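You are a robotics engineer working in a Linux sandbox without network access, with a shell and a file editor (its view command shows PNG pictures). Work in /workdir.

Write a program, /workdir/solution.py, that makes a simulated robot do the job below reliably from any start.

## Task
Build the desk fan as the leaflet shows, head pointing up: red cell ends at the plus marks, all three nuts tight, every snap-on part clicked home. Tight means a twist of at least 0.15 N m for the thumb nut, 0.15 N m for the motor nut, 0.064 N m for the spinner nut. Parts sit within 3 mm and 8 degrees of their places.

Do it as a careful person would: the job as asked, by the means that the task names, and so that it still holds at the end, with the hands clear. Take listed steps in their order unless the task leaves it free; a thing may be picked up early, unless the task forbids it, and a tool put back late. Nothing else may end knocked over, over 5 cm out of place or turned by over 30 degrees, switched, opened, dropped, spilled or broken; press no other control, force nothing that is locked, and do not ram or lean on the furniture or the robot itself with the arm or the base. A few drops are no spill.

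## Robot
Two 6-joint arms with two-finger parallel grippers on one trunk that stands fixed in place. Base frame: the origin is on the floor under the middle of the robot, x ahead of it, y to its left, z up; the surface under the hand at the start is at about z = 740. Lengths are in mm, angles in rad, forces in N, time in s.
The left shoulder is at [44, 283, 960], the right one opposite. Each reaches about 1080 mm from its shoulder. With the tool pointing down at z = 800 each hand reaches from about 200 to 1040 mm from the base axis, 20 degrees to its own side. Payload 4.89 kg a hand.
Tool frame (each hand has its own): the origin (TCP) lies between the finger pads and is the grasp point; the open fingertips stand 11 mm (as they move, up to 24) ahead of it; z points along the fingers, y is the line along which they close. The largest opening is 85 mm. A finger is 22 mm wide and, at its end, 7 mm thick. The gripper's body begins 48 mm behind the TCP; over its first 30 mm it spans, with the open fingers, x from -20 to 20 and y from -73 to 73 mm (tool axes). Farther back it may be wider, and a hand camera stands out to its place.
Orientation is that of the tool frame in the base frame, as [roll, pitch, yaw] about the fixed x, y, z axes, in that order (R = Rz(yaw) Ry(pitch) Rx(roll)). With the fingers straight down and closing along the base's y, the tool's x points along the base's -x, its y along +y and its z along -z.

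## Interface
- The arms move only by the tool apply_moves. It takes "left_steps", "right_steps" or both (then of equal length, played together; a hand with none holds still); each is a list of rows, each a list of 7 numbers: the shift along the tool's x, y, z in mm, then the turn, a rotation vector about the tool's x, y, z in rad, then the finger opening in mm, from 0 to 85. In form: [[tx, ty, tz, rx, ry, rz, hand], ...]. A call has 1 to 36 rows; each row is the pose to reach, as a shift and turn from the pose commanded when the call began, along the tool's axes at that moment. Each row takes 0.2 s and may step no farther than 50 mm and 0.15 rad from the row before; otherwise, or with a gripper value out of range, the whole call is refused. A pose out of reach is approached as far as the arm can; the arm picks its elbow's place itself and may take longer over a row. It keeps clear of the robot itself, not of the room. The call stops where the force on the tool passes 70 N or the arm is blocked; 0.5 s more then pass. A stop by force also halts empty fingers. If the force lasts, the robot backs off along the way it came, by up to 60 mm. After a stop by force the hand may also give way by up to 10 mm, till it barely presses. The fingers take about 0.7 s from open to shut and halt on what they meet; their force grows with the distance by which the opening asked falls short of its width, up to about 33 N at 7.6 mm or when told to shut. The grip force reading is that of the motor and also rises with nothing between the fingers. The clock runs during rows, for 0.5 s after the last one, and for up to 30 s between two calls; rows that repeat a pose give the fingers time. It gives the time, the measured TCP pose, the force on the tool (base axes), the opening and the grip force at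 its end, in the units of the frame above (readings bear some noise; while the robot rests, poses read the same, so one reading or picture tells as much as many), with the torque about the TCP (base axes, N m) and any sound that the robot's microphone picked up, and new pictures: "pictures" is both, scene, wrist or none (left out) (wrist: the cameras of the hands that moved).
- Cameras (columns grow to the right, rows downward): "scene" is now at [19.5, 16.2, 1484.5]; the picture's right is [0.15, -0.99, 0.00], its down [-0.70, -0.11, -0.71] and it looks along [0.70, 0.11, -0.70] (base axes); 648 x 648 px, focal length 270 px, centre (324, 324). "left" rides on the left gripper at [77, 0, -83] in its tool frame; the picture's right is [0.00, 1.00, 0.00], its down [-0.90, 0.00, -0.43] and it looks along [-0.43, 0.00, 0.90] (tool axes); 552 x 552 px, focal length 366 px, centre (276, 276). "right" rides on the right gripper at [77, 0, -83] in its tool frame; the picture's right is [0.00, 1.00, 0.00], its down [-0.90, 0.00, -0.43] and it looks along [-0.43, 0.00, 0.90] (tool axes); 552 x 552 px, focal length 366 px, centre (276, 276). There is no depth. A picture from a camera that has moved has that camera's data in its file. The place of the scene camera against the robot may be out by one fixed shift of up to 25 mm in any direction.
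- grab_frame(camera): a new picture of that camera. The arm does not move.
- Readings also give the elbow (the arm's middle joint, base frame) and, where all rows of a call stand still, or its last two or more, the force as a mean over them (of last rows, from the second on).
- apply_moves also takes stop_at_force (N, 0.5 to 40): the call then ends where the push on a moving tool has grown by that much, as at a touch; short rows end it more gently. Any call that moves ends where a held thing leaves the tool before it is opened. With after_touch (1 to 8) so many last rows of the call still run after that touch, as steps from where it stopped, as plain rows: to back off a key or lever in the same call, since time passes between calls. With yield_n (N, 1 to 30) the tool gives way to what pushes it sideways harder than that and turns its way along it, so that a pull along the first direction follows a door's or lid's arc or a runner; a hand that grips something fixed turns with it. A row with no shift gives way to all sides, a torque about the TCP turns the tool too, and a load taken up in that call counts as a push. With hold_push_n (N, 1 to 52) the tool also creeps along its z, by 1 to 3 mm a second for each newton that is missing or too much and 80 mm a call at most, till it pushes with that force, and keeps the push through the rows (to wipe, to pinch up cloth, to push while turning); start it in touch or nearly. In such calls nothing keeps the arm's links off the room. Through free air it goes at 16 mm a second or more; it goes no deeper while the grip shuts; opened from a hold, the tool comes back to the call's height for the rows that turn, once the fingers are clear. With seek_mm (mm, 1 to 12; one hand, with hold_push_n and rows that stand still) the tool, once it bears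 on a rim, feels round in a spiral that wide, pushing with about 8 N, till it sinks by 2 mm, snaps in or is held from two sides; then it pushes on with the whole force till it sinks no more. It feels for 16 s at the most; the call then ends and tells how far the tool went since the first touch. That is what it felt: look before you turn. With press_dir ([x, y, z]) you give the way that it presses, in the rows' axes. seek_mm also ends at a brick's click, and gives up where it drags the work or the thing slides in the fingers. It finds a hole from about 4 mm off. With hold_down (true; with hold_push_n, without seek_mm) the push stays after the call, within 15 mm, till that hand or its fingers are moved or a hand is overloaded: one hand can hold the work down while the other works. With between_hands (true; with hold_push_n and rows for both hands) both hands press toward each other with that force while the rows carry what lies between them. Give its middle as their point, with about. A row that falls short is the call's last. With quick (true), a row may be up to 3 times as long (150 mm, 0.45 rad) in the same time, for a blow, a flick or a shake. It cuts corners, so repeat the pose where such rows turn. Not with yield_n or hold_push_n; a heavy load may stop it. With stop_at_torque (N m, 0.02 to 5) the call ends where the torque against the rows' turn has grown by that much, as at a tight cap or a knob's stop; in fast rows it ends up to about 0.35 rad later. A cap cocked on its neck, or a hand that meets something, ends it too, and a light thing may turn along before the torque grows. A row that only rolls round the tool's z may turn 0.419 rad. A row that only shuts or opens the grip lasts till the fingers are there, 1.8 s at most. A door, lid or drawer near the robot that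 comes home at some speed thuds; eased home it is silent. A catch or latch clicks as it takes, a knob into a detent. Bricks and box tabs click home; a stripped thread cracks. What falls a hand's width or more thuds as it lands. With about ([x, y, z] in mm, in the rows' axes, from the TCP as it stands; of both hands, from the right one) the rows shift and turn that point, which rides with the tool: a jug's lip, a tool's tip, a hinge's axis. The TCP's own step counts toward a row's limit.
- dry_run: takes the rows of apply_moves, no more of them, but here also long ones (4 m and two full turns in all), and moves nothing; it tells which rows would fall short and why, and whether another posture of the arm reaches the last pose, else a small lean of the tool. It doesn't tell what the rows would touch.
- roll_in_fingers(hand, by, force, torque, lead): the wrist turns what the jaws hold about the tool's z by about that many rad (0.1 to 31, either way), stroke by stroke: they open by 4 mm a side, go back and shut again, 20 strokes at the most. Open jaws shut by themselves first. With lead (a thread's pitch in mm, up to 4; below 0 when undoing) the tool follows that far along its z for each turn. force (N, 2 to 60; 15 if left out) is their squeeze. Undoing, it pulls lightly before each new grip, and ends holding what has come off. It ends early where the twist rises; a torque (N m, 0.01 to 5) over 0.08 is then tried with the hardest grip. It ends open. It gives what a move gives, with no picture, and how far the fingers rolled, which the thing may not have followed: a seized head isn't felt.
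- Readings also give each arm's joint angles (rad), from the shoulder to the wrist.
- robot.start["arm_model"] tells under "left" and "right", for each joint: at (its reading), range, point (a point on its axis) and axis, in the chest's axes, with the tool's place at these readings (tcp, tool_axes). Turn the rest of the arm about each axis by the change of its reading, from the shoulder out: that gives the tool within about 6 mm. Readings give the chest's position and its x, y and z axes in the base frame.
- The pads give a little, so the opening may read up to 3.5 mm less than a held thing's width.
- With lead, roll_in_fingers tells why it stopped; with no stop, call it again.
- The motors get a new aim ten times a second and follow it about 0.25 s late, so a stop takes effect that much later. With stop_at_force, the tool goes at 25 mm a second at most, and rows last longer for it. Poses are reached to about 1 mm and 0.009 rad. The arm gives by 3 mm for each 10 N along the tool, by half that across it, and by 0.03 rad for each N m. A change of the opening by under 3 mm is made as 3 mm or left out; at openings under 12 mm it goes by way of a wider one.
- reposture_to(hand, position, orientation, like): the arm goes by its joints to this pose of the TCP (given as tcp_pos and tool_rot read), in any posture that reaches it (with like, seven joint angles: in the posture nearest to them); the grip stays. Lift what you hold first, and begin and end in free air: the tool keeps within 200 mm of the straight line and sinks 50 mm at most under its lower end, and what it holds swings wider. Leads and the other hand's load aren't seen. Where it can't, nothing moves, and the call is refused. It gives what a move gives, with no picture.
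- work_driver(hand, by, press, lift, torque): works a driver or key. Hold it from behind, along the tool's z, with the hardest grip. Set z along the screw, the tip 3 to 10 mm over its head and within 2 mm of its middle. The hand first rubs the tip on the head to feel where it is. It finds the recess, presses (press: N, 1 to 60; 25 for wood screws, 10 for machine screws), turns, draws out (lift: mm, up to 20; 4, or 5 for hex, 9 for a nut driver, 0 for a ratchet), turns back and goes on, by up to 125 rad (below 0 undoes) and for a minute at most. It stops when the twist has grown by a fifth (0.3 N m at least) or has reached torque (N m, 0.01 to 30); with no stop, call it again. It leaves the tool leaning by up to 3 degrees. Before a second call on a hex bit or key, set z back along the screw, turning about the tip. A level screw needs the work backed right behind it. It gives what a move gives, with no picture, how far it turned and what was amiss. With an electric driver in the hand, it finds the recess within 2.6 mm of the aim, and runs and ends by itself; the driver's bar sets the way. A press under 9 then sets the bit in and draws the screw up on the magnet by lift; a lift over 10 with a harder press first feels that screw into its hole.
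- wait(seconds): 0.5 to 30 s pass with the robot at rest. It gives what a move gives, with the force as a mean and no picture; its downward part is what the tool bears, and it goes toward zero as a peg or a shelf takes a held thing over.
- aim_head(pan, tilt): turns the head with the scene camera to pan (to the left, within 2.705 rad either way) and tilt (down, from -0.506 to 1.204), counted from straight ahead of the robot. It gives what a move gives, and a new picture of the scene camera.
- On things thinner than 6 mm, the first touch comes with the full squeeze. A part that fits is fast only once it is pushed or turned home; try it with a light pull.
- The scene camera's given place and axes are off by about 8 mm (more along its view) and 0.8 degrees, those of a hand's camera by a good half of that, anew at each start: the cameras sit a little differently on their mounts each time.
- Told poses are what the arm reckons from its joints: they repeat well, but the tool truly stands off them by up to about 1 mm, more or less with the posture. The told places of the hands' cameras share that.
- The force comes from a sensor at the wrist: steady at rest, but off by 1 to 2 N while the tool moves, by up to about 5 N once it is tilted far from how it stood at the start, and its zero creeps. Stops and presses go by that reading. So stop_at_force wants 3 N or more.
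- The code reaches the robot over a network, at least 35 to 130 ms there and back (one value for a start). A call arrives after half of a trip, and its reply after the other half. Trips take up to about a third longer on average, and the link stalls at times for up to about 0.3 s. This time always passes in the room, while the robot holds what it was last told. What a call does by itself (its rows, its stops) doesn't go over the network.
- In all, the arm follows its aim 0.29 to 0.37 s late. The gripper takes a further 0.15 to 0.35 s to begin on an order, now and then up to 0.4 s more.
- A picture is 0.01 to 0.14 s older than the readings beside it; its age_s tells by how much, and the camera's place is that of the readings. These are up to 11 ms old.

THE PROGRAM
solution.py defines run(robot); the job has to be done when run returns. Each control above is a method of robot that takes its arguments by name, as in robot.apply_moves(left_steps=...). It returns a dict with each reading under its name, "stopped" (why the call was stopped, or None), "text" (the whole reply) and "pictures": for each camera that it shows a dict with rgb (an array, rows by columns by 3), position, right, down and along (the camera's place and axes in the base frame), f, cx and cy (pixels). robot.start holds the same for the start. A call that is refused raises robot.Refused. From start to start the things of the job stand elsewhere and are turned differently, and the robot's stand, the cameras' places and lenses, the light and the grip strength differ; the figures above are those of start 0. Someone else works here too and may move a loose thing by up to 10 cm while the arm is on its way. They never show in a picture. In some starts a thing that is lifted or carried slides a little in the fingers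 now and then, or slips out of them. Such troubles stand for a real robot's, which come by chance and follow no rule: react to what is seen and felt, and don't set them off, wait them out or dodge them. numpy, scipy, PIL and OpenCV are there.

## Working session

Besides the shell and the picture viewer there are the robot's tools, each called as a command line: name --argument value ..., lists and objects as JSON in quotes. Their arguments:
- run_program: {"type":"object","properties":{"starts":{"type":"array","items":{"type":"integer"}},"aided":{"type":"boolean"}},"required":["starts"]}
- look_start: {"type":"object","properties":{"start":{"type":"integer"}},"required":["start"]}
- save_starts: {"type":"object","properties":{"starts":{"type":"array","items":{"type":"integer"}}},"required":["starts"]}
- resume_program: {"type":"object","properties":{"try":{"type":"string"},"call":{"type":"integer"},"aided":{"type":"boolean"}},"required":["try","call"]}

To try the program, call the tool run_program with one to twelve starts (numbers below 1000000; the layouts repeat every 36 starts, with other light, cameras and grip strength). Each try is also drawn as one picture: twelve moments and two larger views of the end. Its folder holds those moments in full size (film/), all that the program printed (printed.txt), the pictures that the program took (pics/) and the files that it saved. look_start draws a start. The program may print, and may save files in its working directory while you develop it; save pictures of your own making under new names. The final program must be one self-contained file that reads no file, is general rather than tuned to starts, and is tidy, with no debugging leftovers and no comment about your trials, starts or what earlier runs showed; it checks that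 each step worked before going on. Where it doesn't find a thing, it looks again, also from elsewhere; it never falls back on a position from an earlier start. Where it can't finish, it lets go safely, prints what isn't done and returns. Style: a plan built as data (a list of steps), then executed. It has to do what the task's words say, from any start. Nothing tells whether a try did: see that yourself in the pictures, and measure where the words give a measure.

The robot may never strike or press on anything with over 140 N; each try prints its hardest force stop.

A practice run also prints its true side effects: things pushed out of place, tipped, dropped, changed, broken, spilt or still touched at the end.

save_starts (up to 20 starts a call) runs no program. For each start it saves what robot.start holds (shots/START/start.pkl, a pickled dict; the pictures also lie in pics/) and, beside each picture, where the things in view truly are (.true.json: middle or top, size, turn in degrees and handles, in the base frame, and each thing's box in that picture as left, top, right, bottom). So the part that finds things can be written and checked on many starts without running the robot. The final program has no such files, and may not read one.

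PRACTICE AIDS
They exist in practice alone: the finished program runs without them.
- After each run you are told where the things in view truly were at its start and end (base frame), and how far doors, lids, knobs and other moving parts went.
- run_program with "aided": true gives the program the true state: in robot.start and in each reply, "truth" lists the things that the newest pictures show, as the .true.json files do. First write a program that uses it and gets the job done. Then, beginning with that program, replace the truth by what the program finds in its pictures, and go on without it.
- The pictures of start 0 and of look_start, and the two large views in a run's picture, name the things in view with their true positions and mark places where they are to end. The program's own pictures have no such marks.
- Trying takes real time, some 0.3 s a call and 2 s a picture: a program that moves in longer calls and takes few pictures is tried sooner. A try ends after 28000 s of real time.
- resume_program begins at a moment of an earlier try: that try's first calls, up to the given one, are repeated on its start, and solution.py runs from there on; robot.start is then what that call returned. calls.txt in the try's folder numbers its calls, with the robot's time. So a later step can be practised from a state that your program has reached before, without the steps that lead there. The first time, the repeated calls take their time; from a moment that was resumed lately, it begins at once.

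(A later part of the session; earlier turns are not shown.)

```bash
cd /workdir; dev/build.sh final; diff -rq src /tmp/src_022; python3 dev/unused.py; awk 'length>120' solution.py | wc -l; cat src/h_job.py | sed -n 1,340p
```

```text
unused def run
2578 lines
0


# --------------------------------------------------------------------------- looking

TABLE_CORNERS = (390, -640), (1220, 820)
SURVEYS = ((0.0, 0.0, 0.5), (0.7, 0.5, 0.35), (-0.7, -0.4, 0.25))   # the tool's yaw, its shift, the merit that will do
ROLLS = (-1.4, 0.0, 1.4)


class Eyes:
    """Carries the hands' cameras about and keeps the bench true to what they see."""

    def __init__(self, bench):
        self.bench, self.fan_views = bench, {}      # views of the fan as it now is, by arm

    def park(self, arm):
        if arm.out:
            arm.run_through(self.bench.route(arm, arm.home))

    def go(self, arm, goal):
        self.park(self.bench.other(arm))
        arm.run_through(self.bench.route(arm, goal))

    def views_from(self, arm, poses):
        arm.asked, views = 85.0, []
        self.park(self.bench.other(arm))
        for pose in poses:
            self.go(arm, self.bench.clear_over(arm, pose))
            views.append(arm.view())
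        return views

    def look_down(self, arm, place, height, rolls=ROLLS, back=0):
        """Views of a place from above, with the wrist rolled differently and the camera drawn back by so much."""
        middle = arm.facing((*place[:2], height))
        rolls = sorted(rolls, reverse=bool(arm.posture(arm.pose).roll < 0))
        return self.views_from(arm, [middle @ turned(z=roll) @ frame((back, 0, 0)) for roll in rolls])

    def close_views(self, arm, thing, rolls):
        """Views of a thing from close by; from outside if it lies in the shadow of the fan's head."""
        height, outward = max(thing.top + 65, TABLE_Z + 105), (thing.centre - self.bench.fitted(BASE).position)[:2]
        if 68 < np.linalg.norm(outward) < 112 and thing.top < self.bench.top(self.bench.fan()) - 50:
            roll = arm.posture(upright(*thing.centre, math.atan2(*-outward[::-1])) @ DOWN).roll
            return self.look_down(arm, thing.centre, height, 0.55 * np.array(rolls) - np.clip(roll, -1.9, 1.9), 45)
        return self.look_down(arm, thing.centre, height, rolls)

    def nearer_arm(self, place):
        """The arm to look at a place with, rather one that is out already."""
        return min(self.bench.arms, key=lambda arm: math.dist(arm.shoulder[:2], place[:2]) - 150 * arm.out)

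    def refit(self, thing, views, span=3.0, height=0.5, tilt=0.003, turn=0.0):
        """Fits the thing within the span of where it is thought to be; gives the fit and its merit."""
        kind, blockers, shifts = thing.kind, self.bench.around(thing), ladder(span, 0.8)
        turns = about_z(ladder(max(3 / kind.radius, turn), 1 / kind.radius) if kind.period else [0])
        poses = pose_grid(thing.pose, shifts, shifts, ladder(height, 1.0) if height > 1 else [0], turns)
        fit = search(kind.shape, poses, views, kind.leeway(5, height, tilt), blockers, 2, thing.pose)
        return fit, merit_of(kind, fit, views, blockers)

    def take_stock(self, views, things, corners):
        """Checks that these things are where they were, and looks for all that are missing between the corners."""
        for thing in (thing for thing in things if thing.kind is not LEAFLET):
            near = nearest_views(views, thing.pose, thing.kind)
            leeway = (2.0, 0.03) if thing.askew else (1.0, 0.003)
            fit, thing.merit = self.refit(thing, near, 3, *leeway) if near else (None, 0)
            note('stock', thing, fit, thing.merit)  # DEV
            if thing.merit > 0.3:
                thing.pose = fit.pose
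            elif near and fit.count > 40:
                self.bench.things.remove(thing)
        chart = Chart(views, *corners)
        if self.bench.missing():
            self.bench.things += find_things(chart, self.bench.missing(), self.bench.standing())
            note('missing', [k.name for k in self.bench.missing()])  # DEV
        for base in self.bench.loose(BASE):
            base.pose, base.fitted = levelled(base.pose), True
        return chart

    def survey(self, wanted):
        """Looks over the whole table, again from elsewhere while things of the wanted kinds are missing."""
        for yaw, shift, bar in SURVEYS:
            views, known = [], list(self.bench.things)
            for arm, ys in zip(self.bench.arms, ((130, 390, 650), (-110, -370))):
                stations = [(x, y) for k, y in enumerate(ys) for x in (520, 690, 860)[::(-1) ** k]]
                views += self.views_from(arm, [upright(x - 60 * abs(shift), y + 200 * shift, 990, yaw) @ DOWN
                                               for x, y in stations])
            keep_views('survey', views)  # DEV
            self.bench.map_table(self.take_stock(views, self.bench.loose(), TABLE_CORNERS))
            for thing in self.bench.loose():
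                if known and thing not in known and thing.kind.grips and self.bench.fan():
                    with reporting():
                        self.look_at(self.nearer_arm(thing.position), thing)
            for kind in self.bench.missing():
                if kind in wanted and kind.grips and self.bench.fan():
                    self.track_down(kind, upright(), views, math.inf, bar) or self.search_fan(kind, bar - 0.1)
            if not set(wanted) & set(self.bench.missing()):
                return

    def look_at(self, arm, thing):
        """Finds the thing and its neighbours anew from close by; gives the views."""
        place, views = thing.centre[:2], self.close_views(arm, thing, (-1.2, 1.2))
        keep_views('at_' + thing.kind.name, views)  # DEV
        span = thing.kind.radius + 45
        near = [t for t in self.bench.loose() if math.dist(t.centre[:2], place) < t.kind.radius + span]
        self.take_stock(views, near, (place - 150, place + 150))
        if thing in self.bench.things and thing.merit < 0.45 and not thing.askew:
            self.bench.things.remove(thing)
        if thing not in self.bench.things:
            if thing.kind in self.bench.missing():
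                self.make_out(thing, views)
                if thing.merit > 0.36:
                    self.bench.things.append(thing)
            if thing not in self.bench.things or thing.askew:
                raise Trouble(f"the {thing.kind.name} is no longer as it was")
        if thing.kind.period == TURN and not thing.askew:
            thing.pose = best_turn(thing.kind, Fit(thing.pose, 0, 0, None), views, self.bench.around(thing)).pose
        return views

    def fit_fan(self, views, span, but=None):
        """Fits the fan as a whole, shifted within the span and, if that looks clearly better, turned."""
        fan, pose, blockers = self.bench.whole_fan(but)
        leeway, shifts, yaws = [1, 1, 0.3, 0, 0, 0.01], ladder(span, 1.0), ladder(math.pi / 2, 0.012)
        moved = search(fan, pose_grid(pose, shifts, shifts), views, leeway, blockers, 2, pose)
        scores = edge_scores(fan.telling, pose_grid(moved.pose, turns=about_z(yaws)), views, blockers)
        spun = search(fan, pose_grid(moved.pose @ turned(z=yaws[scores.argmax()]), ladder(2, 1), ladder(2, 1)), views,
                      leeway, blockers, 1)
        shares = [fit.share + share_at(fan.telling, fit.pose, views, blockers) for fit in (moved, spun)]
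        note('fan', self.bench.fitted(BASE), moved, 'spun', spun, np.round(shares, 2))  # DEV
        return spun if shares[1] > shares[0] + 0.08 else moved

    def look_at_fan(self, arm, but=None):
        """Finds the fan anew, as this arm sees it, going by all its parts but one; gives the views."""
        for height, span in ((70, 4), (150, 110), (70, 4)):
            if arm not in self.fan_views:
                self.fan_views.clear()
                views = self.look_down(arm, self.bench.fitted(BASE).position, self.bench.top(self.bench.fan()) + height)
                keep_views('fan', views)  # DEV
                fit = self.fit_fan(views, span, but)
                if fit.share > 0.35:
                    self.bench.shift_fan(fit.pose)
                    self.fan_views = {arm: views} if span < 10 else {}
        if arm not in self.fan_views:
            raise Trouble("the fan is not to be seen")
        return self.fan_views[arm]

    def glance_at_fan(self, view):
        """Follows the fan by what one view shows of it past the load."""
        fan, pose, blockers = self.bench.whole_fan()
        fit = refine(fan, pose, [view], [0.4, 0.4, 0.2, 0, 0, 0.004], blockers)
        note('seat', self.bench.fitted(BASE), fit)  # DEV
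        if fit.count > 60:
            if fit.share < 0.5:
                fit = max(fit, self.fit_fan([view], 4), key=lambda f: f.share - 0.1 * (f is not fit))
            if fit.share < 0.25:
                raise Trouble("the fan is no longer where it was")
            if fit.share > 0.45:
                self.bench.shift_fan(fit.pose)

    def steady(self, thing, views, place):
        """Fits a part of the fan closely, given that it is level and near this place."""
        leeway, blockers = [0.7, 0.7, 0.4, 0, 0, 0.015 * bool(thing.kind.period)], self.bench.around(thing)
        fit = refine(thing.kind.shape, levelled(thing.pose), views, leeway, blockers, (2, 1.5, 1.5), place)
        note('steady', thing.kind.name, delta(place, fit))  # DEV
        thing.pose = levelled(fit.pose)

    def true_up(self, arm):
        """Finds how the camera sits on the hand, by looking at one large thing from several sides."""
        things = [thing for thing in self.bench.things if thing.kind in (BASE, MOTOR_GUARD, DOMED_GUARD)]
        thing = min(things, key=lambda t: math.dist(t.position[:2], arm.shoulder[:2]) - 150 * (t.kind is BASE))
        middle = arm.facing(thing.position + 125 * UP)
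        views = self.views_from(arm, [middle @ frame(shift) @ turned(z=roll) for shift, roll in (
            ((0, 0, 0), -1.4), ((0, 60, 0), 0), ((40, 0, -65), 0), ((0, -60, 0), 0), ((0, 0, 0), 1.4))])
        keep_views('true_up', views)  # DEV
        poses = [self.refit(thing, [view], 7, 3, 0.01)[0].pose for view in views]
        correction, fit = camera_from_turns(views, thing.kind.shape, poses)
        note('camera', arm.name, thing, fit, correction[:3, 3], 1e3 * rotvec(correction), 'was', arm.correction[:3, 3], 1e3 * rotvec(arm.correction))  # DEV
        if fit.share < 0.6:
            self.look_at_fan(arm) if thing.fitted else self.look_at(arm, thing)
            raise Trouble(f"the views of the {thing.kind.name} do not agree")
        arm.correction, thing.pose = correction, levelled(fit.pose)

    def make_out(self, thing, views):
        """Finds which way up the thing lies, near its pose, in these close views."""
        hunt = Hunt(thing.kind, views, [t for t in self.bench.standing() if t is not thing], self.bench.places)
        thing.merit, thing.pose = hunt.finds(thing.pose, 16 + 0.3 * thing.kind.radius)[0]
        thing.askew = not thing.stands
        note('made out', thing, thing.merit, thing.askew, truly_seated(thing, thing.pose))  # DEV
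        if thing.stands:
            thing.pose = settle(thing.kind, thing.pose, views, self.bench.around(thing), 3)[0].pose

    def look_closely(self, thing):
        views = self.close_views(self.nearer_arm(thing.centre), thing, ROLLS)
        keep_views('close_' + thing.kind.name, views)  # DEV
        self.make_out(thing, views)

    def track_down(self, kind, pose, views, span, bar):
        """Looks closely at the likeliest places of a missing thing; tells whether one of them was good enough."""
        finds, sightings = Hunt(kind, views, self.bench.standing(), self.bench.places).finds(pose, span), []
        note('finds', *(f'{m:.2f}' + P(p) for m, p in finds[:4]))  # DEV
        for merit, found in finds:
            guess = Thing(kind, found, askew=True)
            if (merit > max(0.17, 0.7 * finds[0][0]) and len(sightings) < 3
                    and all(math.dist(guess.centre, seen.centre) > 16 + 0.3 * kind.radius for seen in sightings)):
                self.bench.things.append(guess)
                try:
                    self.look_closely(guess)
                finally:
                    self.bench.things.remove(guess)
                sightings.append(guess)
        good = sorted((seen for seen in sightings if seen.merit > bar), key=lambda seen: seen.merit)
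        self.bench.things += good[-1:]
        return bool(good)

    def search_fan(self, kind, bar):
        """Looks into the fan and under its head from all sides; tells whether the missing thing was found."""
        base = self.bench.fitted(BASE)
        arm = self.nearer_arm(base.position)
        views = self.look_at_fan(arm) + self.look_down(arm, base.position, TABLE_Z + 150, (-2.4, -0.8, 0.8, 2.4), 100)
        keep_views('round_' + kind.name, views)  # DEV
        self.fan_views.clear()
        return self.track_down(kind, base.pose, views, 115, bar)

    def look_again(self, thing):
        """Looks around the place where a thing fell, then round the fan, then all over the table."""
        kind, place = thing.kind, thing.centre[:2]
        height = max(TABLE_Z + 210, self.bench.top(self.bench.fan()) + 90)
        views = self.look_down(self.nearer_arm(place), place, height)
        keep_views('lost_' + thing.kind.name, views)  # DEV
        self.take_stock(views, [t for t in self.bench.loose() if math.dist(t.centre[:2], place) < 200],
                        (place - 220, place + 220))
        self.bench.things.remove(thing)
        if not (self.track_down(kind, thing.pose, views, 220, 0.38) or self.search_fan(kind, 0.34)):
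            self.survey([kind])

    def look_at_grip(self, arm):
        """Finds how the fingers have closed on the thing, and notes how it looks between them."""
        view, kind = arm.view().from_tool(), arm.load.kind
        keep_views('grip_' + kind.name, [view], arm)  # DEV
        blockers = [(shape, inv(arm.pose) @ pose) for shape, pose in self.bench.around(arm.load)]
        leeway = [0.6, 0.3, 0.4, 0.005, 0.005, 0.02 * bool(kind.period)]
        fit, arm.trace = refine(kind.shape, arm.grip, [view], leeway, blockers, (3, 2, 1.5, 1.5)), kind.shape
        note('grip', kind.name, delta(arm.grip, fit), truly(arm, fit.pose))  # DEV
        if fit.share > 0.4 and fit.count > 0.7 * len(visible_edges(view, kind.shape, fit.pose, ())[0]):
            arm.grip, arm.trace = fit.pose, traced(kind.shape, fit.pose, view, blockers)

    def look_at_load(self, arm, least=0.0):
        """Finds how the load sits in the fingers by now, if it has shifted by the least or more; gives the view."""
        view, kind = arm.view(), arm.load.kind
        keep_views('load_' + kind.name, [view], arm)  # DEV
        fit, slid = held_fits(kind, arm.trace, arm.grip, view.from_tool(), -arm.pose[2, :3], arm.play)
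        note('load', kind.name, delta(arm.grip, fit), '| wide', delta(arm.grip, slid), truly(arm, arm.grip))  # DEV
        fit = slid if slid.share > fit.share + 0.08 else fit
        if fit.share > 0.5 and gap(fit.pose, arm.grip)[0] >= least:
            arm.grip = fit.pose
            if fit is slid:
                print(f"The {kind.name} has shifted in the fingers.")
        view.riders[1] = kind.shape, arm.grip
        return view


def held_fits(kind, shape, grip, view, down, play):
    """Fits a load as it was held, and as it may have slid down, turned or tipped between the fingers."""
    leeway, pads = [0.3, 0.4, 1.0, 0.003, 0.005, 0.01 * bool(kind.period)], frame((0, 0, tip_of(view.opening) - 4))
    turns = [a * down for a in ladder(0.2 * bool(kind.period), 0.8 / kind.radius)]
    turns += [(0, a, 0) for a in ladder(0.09, 0.015) if kind.radius > 30]
    twisted, slides = np.array([pads @ turned(*turn) @ inv(pads) @ grip for turn in turns]), []
    for far, starts in product(np.arange(0, max(play - 6, 1), 6), (grip[None], twisted)):
        poses = np.vstack([frame((far + by) * down + (0, aside, 0)) @ starts
                           for by, aside in product(np.arange(0, 6.1, 0.6), (0, -0.8, 0.8))])
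        slides.append(search(shape, poses, [view], leeway, tries=4, expected=frame(far * down) @ grip))
    return (refine(shape, grip, [view], leeway, reaches=(3, 2, 1.5, 1.5)),
            max(slides, key=lambda fit: fit.share - np.dot(gap(fit.pose, grip), (0.008, 0.6))))


# --------------------------------------------------------------------------- handling

WIND = 2.65     # how far the wrist rolls to either side when it turns a nut


@dataclass(eq=False)
class Seat:
    """Where a part belongs on another."""
    kind: Kind
    parent: Kind
    pose: np.ndarray        # in the parent's frame
    entry: float            # the height over it at which the part begins to engage
    slack: float = 0.0      # the height over it at which the part may rest till it is pushed or turned home
    twist: float = 0.0      # that makes a nut tight
    give: float = 0.0       # how far it springs down under a light touch

    @property
    def leans(self):
        return (0,) if self.twist else LEANS

    def places(self, bench):
        yaws = np.arange(0, TURN - 0.1, self.kind.period) if self.kind.period else ANY_YAW
        return [levelled(bench.fitted(self.parent).pose) @ self.pose @ turned(z=yaw) for yaw in yaws]


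class Job:
    """The skills that the steps of the plan call for."""

    def __init__(self, robot):
        self.link = Link(robot)
        self.arms = [Arm(self.link, name) for name in HANDS]
        self.bench = Bench(self.arms)
        self.eyes = Eyes(self.bench)
        self.seated = {}        # the thing on each seat
        self.silence = {}       # for each kind, the clicks heard before the first such part came to the fan

    def find_parts(self):
        for arm in self.arms:
            arm.correction = camera_from_pads(arm.view())[0]
        self.eyes.survey([kind for kind in KINDS if kind is not LEAFLET])
        if not self.bench.fan():
            raise Trouble("the base is not to be seen")

    def true_up(self, hand):
        self.eyes.true_up(self.arms[HANDS.index(hand)])

    def grasp(self, choice):
        arm, thing, name = choice.arm, choice.thing, choice.thing.kind.name
        goal = thing.pose @ choice.hold
        cost, arm.asked = self.bench.taking(arm, goal, choice.width, thing)
        if cost == math.inf:
            raise Trouble(f"there is no room to take the {name} that way")
        near = shifted(goal, (12 + 40 * abs(goal[2, 1])) * unit(UP - goal[2, 1] * goal[:3, 1]))
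        self.eyes.go(arm, self.bench.clear_over(arm, near, self.bench.top(self.bench.loose() + [thing]) + 10))
        if arm.descend(near) or arm.follow(arm.path(arm.pose, goal, 2.0), stop_at_force=4.0):
            raise Trouble(f"the fingers met something on their way to the {name}")
        arm.move(goal)
        off = (inv(arm.pose) @ goal)[:3, 3] * [1, 0, 1]
        width = arm.fingers(0)
        note('gripped', width, 'off', off, 'open', cost, forces(arm))  # DEV
        if not -3.5 < width - choice.width < 1.5:
            raise Trouble(f"the fingers did not close on the {name}")
        arm.load, arm.width, arm.grip = thing, width, shifted(inv(choice.hold), off)

    def take(self, choice):
        note('take', choice.arm.name, choice.thing, f'cost {choice.cost:.1f} taking {choice.taking:.1f} lean {math.degrees(tilt_of(choice.hold @ DOWN)):.0f} w {choice.width}')  # DEV
        self.eyes.look_at(choice.arm, choice.thing)
        self.grasp(choice)
```

```bash
cd /workdir; cat src/h_job.py | sed -n 341,670p
```

```text
        self.eyes.look_at_grip(choice.arm)
        choice.arm.rise(40)

    def carry(self, arm, place, above):
        """Brings the load over the place, with room to slide in the fingers, and carefully down to this height."""
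        others = self.bench.loose() + (self.bench.fan() if place[2, 3] > TABLE_Z + 3 else [])
        over, floor = raised(place, above), self.bench.top(others) + max(10, arm.play)
        self.eyes.go(arm, self.bench.clear_over(arm, over @ inv(arm.grip), floor))
        self.eyes.look_at_load(arm, 4)
        if arm.descend(over @ inv(arm.grip)):
            raise Trouble(f"the {arm.load.kind.name} met something on its way down")

    def let_go(self, arm):
        thing, arm.load = arm.load, None
        thing.pose = arm.pose @ arm.grip
        note('leave', thing, self.bench.leaving(arm, arm.pose, arm.width, thing), self.bench.leaving(arm, raised(arm.pose, 2), arm.width, thing), forces(arm))  # DEV
        arm.fingers(self.bench.leaving(arm, arm.pose, arm.width, thing)[1])
        arm.rise(35)

    def set_down(self, arm, place):
        self.carry(arm, place, 14)
        self.eyes.look_at_load(arm)
        arm.descend(raised(place, -4) @ inv(arm.grip), 1.5, 4.0)
        thing = arm.load
        self.let_go(arm)
        note('set down', thing)  # DEV
        if not thing.askew:
            thing.pose = upright(*thing.position[:2], TABLE_Z, yaw_of(thing.pose))

    def move_nearer(self, thing, places, leans, choice):
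        """Sets the thing down where it can be taken more easily than by that choice; tells whether it did."""
        first, then = self.bench.detour(thing, places, leans)
        if not first or (choice and max(first.taking, then.taking) > choice.taking - 2):
            return False
        self.take(first)
        self.set_down(first.arm, first.place)
        return True

    def make_way(self, *seats):
        """Rehearses these seats, and fetches the parts that the growing fan would put out of easy reach."""
        twins = {copy.copy(thing): thing for thing in self.bench.things}
        later, awkward = Bench(self.arms, twins), []
        for seat in seats:
            if not later.loose(seat.kind):
                break
            places = seat.places(later)
            choice = later.choose(later.loose(seat.kind), places, seat.leans)
            twin = choice.thing if choice else later.loose(seat.kind)[0]
            if not choice or choice.taking > 6:
                awkward.append((twins[twin], places, seat.leans, choice))
            twin.pose, twin.fitted = places[0], True
        for case in awkward:
            self.move_nearer(*case)

    def fetch(self, seat):
        """Takes a part for the seat; gives the arm that holds it and its place in the parent's frame."""
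        if not self.bench.loose(seat.kind):
            self.eyes.survey([seat.kind])
        things, places = [thing for thing in self.bench.loose(seat.kind) if not thing.askew], seat.places(self.bench)
        if not things:
            raise Trouble(f"no {seat.kind.name} is seen standing ready")
        things = [thing for thing in things if self.bench.on_fan(thing)] or things
        choice = self.bench.choose(things, places, seat.leans)
        if not choice or choice.taking > 6:
            awkward = [choice.thing] if choice else things
            if any(self.move_nearer(thing, places, seat.leans, choice) for thing in awkward):
                choice = self.bench.choose(things, places, seat.leans)
        if not choice:
            things[0].askew = True
            raise Trouble(f"no hand can take the {seat.kind.name}")
        parent = self.bench.fitted(seat.parent)
        local = inv(parent.pose) @ choice.place
        self.eyes.steady(parent, self.eyes.look_at_fan(choice.arm), parent.pose)
        self.take(choice)
        return choice.arm, local

    def bring(self, seat):
        """Brings a part onto its seat and keeps hold of it; gives the arm and the tool's pose with the part home."""
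        arm, local = self.fetch(seat)
        parent = self.bench.fitted(seat.parent)
        self.eyes.fan_views.clear()
        self.silence.setdefault(seat.kind, self.link.clicks)
        rest = seat.slack - seat.give
        for _ in range(2):
            self.carry(arm, parent.pose @ local, seat.entry + 9)
            self.eyes.glance_at_fan(self.eyes.look_at_load(arm))
            goal = parent.pose @ local @ inv(arm.grip)
            arm.move(raised(goal, seat.entry + 4))
            arm.descend(raised(goal, -2), 1.0, 3.5)
            note('touch', (arm.pose - goal)[:3, 3], forces(arm))  # DEV
            for radius in (0, 0.8, 1.5, 2.3):
                if arm.pose[2, 3] - goal[2, 3] > rest + 1.5:
                    arm.wiggle(5, radius) if radius else arm.press(5)
                    note('wiggle', radius, (arm.pose - goal)[:3, 3], forces(arm))  # DEV
            if arm.pose[2, 3] - goal[2, 3] < rest + 1.8:
                return arm, goal
            print(f"The {seat.kind.name} does not go in yet.")
            arm.rise(seat.entry + 10)
        raise Trouble(f"the {seat.kind.name} does not go in")

    def clicks(self, kind):
        return self.link.clicks - self.silence[kind]

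    def occupy(self, seat, thing):
        thing.fitted, self.seated[seat] = True, thing

    def check(self, seat):
        """Sees that the part sits on its seat; if it does not and is still free, it counts as loose again."""
        arm = next(iter(self.eyes.fan_views), None) or max(self.arms, key=lambda arm: arm.out)
        thing = self.seated[seat]
        views = self.eyes.look_at_fan(arm, thing)
        place = min(seat.places(self.bench), key=lambda place: gap(place, thing.pose)[1])
        slack, fits = 0 if thing.fast else seat.slack, []
        for pose in (thing.pose, raised(place, slack / 2)):
            thing.pose = pose
            fits.append(self.eyes.refit(thing, views, 2.5, 3.0, 0.05, 0.1))
        fit, merit = max(fits, key=lambda pair: pair[1])
        off = inv(place) @ fit.pose
        note('check', thing.kind.name, off, fit.share, fit.count, merit, truly_seated(thing, fit.pose))  # DEV
        near = math.hypot(*off[:2, 3]) < (3.2 if thing.fast else 2.2) and off[2, 3] < slack + 2.2
        square = tilt_of(off) < 0.1 and (abs(yaw_of(off)) < 0.1 or not seat.kind.period)
        if merit > 0.3 and near and square:
            thing.pose = fit.pose
            self.eyes.steady(thing, views, raised(place, np.clip(off[2, 3], 0, slack)))
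        elif thing.fast:
            print(f"The {seat.kind.name} is fast, but does not look as it should.")
        else:
            del self.seated[seat]
            thing.pose, thing.fitted, thing.lost, thing.askew = fit.pose, False, merit <= 0.3, tilt_of(off) > 0.1
            raise Trouble(f"the {seat.kind.name} does not sit on its seat")

    def lay(self, seat):
        if seat not in self.seated:
            arm, goal = self.bring(seat)
            if seat.give:
                arm.move(raised(arm.pose, goal[2, 3] + seat.slack - arm.pose[2, 3]))
            self.occupy(seat, arm.load)
            self.let_go(arm)
        self.check(seat)

    def snap(self, seat):
        if seat not in self.seated:
            arm = self.bring(seat)[0]
            goal = arm.pose  # DEV
            for force in (12, 20, 27, 34):
                if not self.clicks(seat.kind):
                    arm.press(force)
                    note('press', force, (arm.pose - goal)[:3, 3], forces(arm))  # DEV
            if self.clicks(seat.kind):
                self.occupy(seat, arm.load)
                arm.load.fast = True
            arm.press(1.5)
            if seat not in self.seated:
                raise Trouble(f"the {seat.kind.name} does not click home")
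            self.let_go(arm)
        self.check(seat)

    def regrip(self, arm, lowest, roll):
        """Opens the fingers, rolls the wrist back and takes hold again; gives the twist that the free hand reads."""
        pose, nut, arm.load = arm.pose, arm.load, None
        arm.fingers(arm.width + 9)
        arm.move(raised(pose, max(0, lowest - pose[2, 3])))
        arm.roll(arm.posture(arm.pose).roll - roll, 0.41)
        readings = [arm.stand() or arm.twist for _ in range(3 if roll < WIND else 0)]
        arm.fingers(0)
        arm.load = nut
        return np.mean(readings) if readings else 0.0

    def take_again(self, seat):
        """Takes hold of a nut that is on its thread; gives the arm and the tool's pose with the nut home."""
        nut = self.seated[seat]
        self.check(seat)
        choice = self.bench.choose([nut], [nut.pose], seat.leans)
        if not choice:
            raise Trouble(f"no hand can take the {seat.kind.name}")
        self.eyes.steady(nut, self.eyes.look_at_fan(choice.arm), nut.pose)
        self.eyes.fan_views.clear()
        self.grasp(choice)
        return choice.arm, raised(choice.arm.pose, seat.places(self.bench)[0][2, 3] - nut.pose[2, 3])

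    def screw(self, seat):
        if seat not in self.seated or not self.seated[seat].fast:
            arm, goal = self.take_again(seat) if seat in self.seated else self.bring(seat)
            self.occupy(seat, arm.load)
            for _ in range(14):
                arm.press(5, 4)
                stopped = arm.roll(arm.posture(arm.pose).roll + WIND, 0.15, hold_push_n=5, stop_at_torque=0.09)
                note('stroke', _, round(arm.posture(arm.pose).roll, 2), (arm.pose - goal)[:3, 3], forces(arm))  # DEV
                if not stopped:
                    self.regrip(arm, goal[2, 3], WIND)
                elif self.tighten(arm, goal[2, 3], 1.5 * seat.twist + 0.03):
                    break
            else:
                raise Trouble(f"the {seat.kind.name} does not get tight")
            arm.load.fast = True
            self.let_go(arm)
        self.check(seat)

    def tighten(self, arm, lowest, aim):
        """Tells whether the nut has taken the twist aimed at, and then meets a new grip with it from the first."""
        for again in range(4):
            zero = self.regrip(arm, lowest, max(arm.posture(arm.pose).roll + 0.01, -1) if again else 1.5)
            twists = self.twist_on(arm, aim, zero, 0.04 if again else 0.1)
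            if twists[-1] < aim and np.mean(twists[-8:]) < 0.75 * aim:
                return False
            if again and np.median(twists[1:]) > 0.7 * aim:
                return True
        return False

    def twist_on(self, arm, aim, zero, longest):
        """Turns in small steps till the twist is at the aim, pushing the fan onto the table; gives the twists."""
        arm.press(14)
        twists = [0.0]
        heights = [arm.pose[2, 3]]  # DEV
        while twists[-1] < aim and len(twists) < (30 if max(twists) > 0.07 else 12):
            step = np.clip(0.5 * (aim - twists[-1]), 0.03, longest)
            arm.send([[0, 0, 0, 0, 0, step]] * 4, hold_push_n=14)
            twists.append(arm.twist - zero)
            heights.append(arm.pose[2, 3])  # DEV
        note('twists', np.round(twists, 2).tolist(), 'zero', zero, 'sank', np.round(heights[0] - np.array(heights[1:]), 1).tolist())  # DEV
        arm.press(2, 4)
        return twists

    def press_home(self, *seats):
        """Pushes two parts on opposite sides of the fan home with both hands, so that it does not tip."""
        if self.clicks(seats[0].kind) < 2:
            for seat in seats:
                self.lay(seat)
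            self.press_both(seats)
        if self.clicks(seats[0].kind) < 2:
            raise Trouble(f"a {seats[0].kind.name} does not click home")
        for seat in seats:
            self.seated[seat].fast = True
            self.check(seat)

    def mend(self, *seats):
        """Pushes these parts home again if they were heard to pop off."""
        if self.link.pops:
            self.silence[seats[0].kind], self.link.pops = self.link.clicks - max(2 - self.link.pops, 0), 0
        self.press_home(*seats)

    def press_both(self, seats):
        pair = self.bench.presses([self.seated[seat] for seat in seats])
        self.eyes.fan_views.clear()
        for arm in self.arms:
            self.eyes.park(arm)
        for aside in (110, 0):
            for arm, pose in pair:
                note('presser', arm.name, pose, arms_apart(*(a.balls(p) for a, p in pair)))  # DEV
                arm.asked = 0.0
                arm.run_through(self.bench.route(arm, shifted(pose, (0, arm.side * aside, 20))))
        for arm, pose in pair:
            arm.descend(raised(pose, -5), 1.0, 3.5)
            note('touch', (arm.pose - pose)[:3, 3], forces(arm))  # DEV
        reached = []
        for force in (7, 14, 20, 26, 32):
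            if self.clicks(seats[0].kind) < 2:
                reached.append(force)
                for arm, _ in pair:
                    arm.press(force)
                    note('press', force, arm.name, (arm.pose - _)[:3, 3], forces(arm))  # DEV
        for force in [*reached[-2::-1], 1.5]:
            for arm in self.arms:
                arm.press(force, 4)
        for arm in self.arms:
            arm.rise(25)
        for arm in self.arms:
            arm.run_through(self.bench.route(arm, shifted(arm.pose, (0, arm.side * 110, 0))))

    def put_away(self, arm):
        """Sets the load down on a spare place or, failing that, on whatever lies under it."""
        thing = arm.load
        rest = thing.kind.shape.resting(thing.pose) if thing.askew else np.eye(4)
        places = sorted((place @ rest for place in self.bench.spare_places(thing, [arm])),
                        key=lambda place: self.bench.leaving(arm, place @ inv(arm.grip), arm.width, thing)[0])
        for place in places[::5]:
            with reporting():
                if arm.load:
                    self.set_down(arm, place)
        if arm.load:
            arm.descend(frame((*arm.pose[:2, 3], TABLE_Z), arm.pose[:3, :3]))
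            self.let_go(arm)
            thing.lost = True

    def free_hands(self):
        """What the hands hold is set down, and they rise clear."""
        self.eyes.fan_views.clear()
        for arm in self.arms:
            if arm.load and not arm.load.fitted:
                self.put_away(arm)
            elif arm.load:
                self.let_go(arm)
            elif arm.out:
                if arm.asked == 0 and arm.opening > 2:
                    arm.fingers(arm.opening + 8)
                arm.rise(35)

    def stand_up(self, thing):
        """Sets a thing that lies askew upright on the table, or a stage nearer to that."""
        choice = self.bench.righting(thing) or thing.kind.radius < 40 and self.bench.plucking(thing)
        if not choice:
            thing.lost = True
            raise Trouble(f"no hand can pick up the {thing.kind.name}")
        if math.dist(thing.centre[:2], self.bench.fitted(BASE).position[:2]) < 170 + thing.kind.radius:
            self.eyes.look_at_fan(choice.arm)
            self.eyes.fan_views.clear()
        try:
            self.take(choice)
        except Trouble:
            thing.lost = choice.arm.load is not thing
            raise
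        self.set_down(choice.arm, choice.place)
        self.eyes.look_closely(thing)
        thing.lost = thing.merit < 0.38

    def recover(self):
        """Frees the hands, finds what fell and stands it up again."""
        for _ in range(9):
            with reporting():
                self.free_hands()
                astray = sorted((t for t in self.bench.things if t.lost or t.askew), key=lambda t: (not t.lost, -t.top))
                if not astray:
                    return
                (self.eyes.look_again if astray[0].lost else self.stand_up)(astray[0])
        self.free_hands()
```

```bash
cd /workdir; md5sum solution.py; cp solution.py /tmp/final_023.py; grep -n -i "truth\|open(\|pickle\|DEV\|note(" solution.py | head; python3 -c "import ast;ast.parse(open('solution.py').read())"; df -h /workdir | tail -1; free -m | head -2
```

```text
3ad7de94885142b630a262ce2800b55b  solution.py
/dev/vda        252G   20G   62G  25% /
               total        used        free      shared  buff/cache   available
Mem:            3984         466        2952          13         867        3518
```

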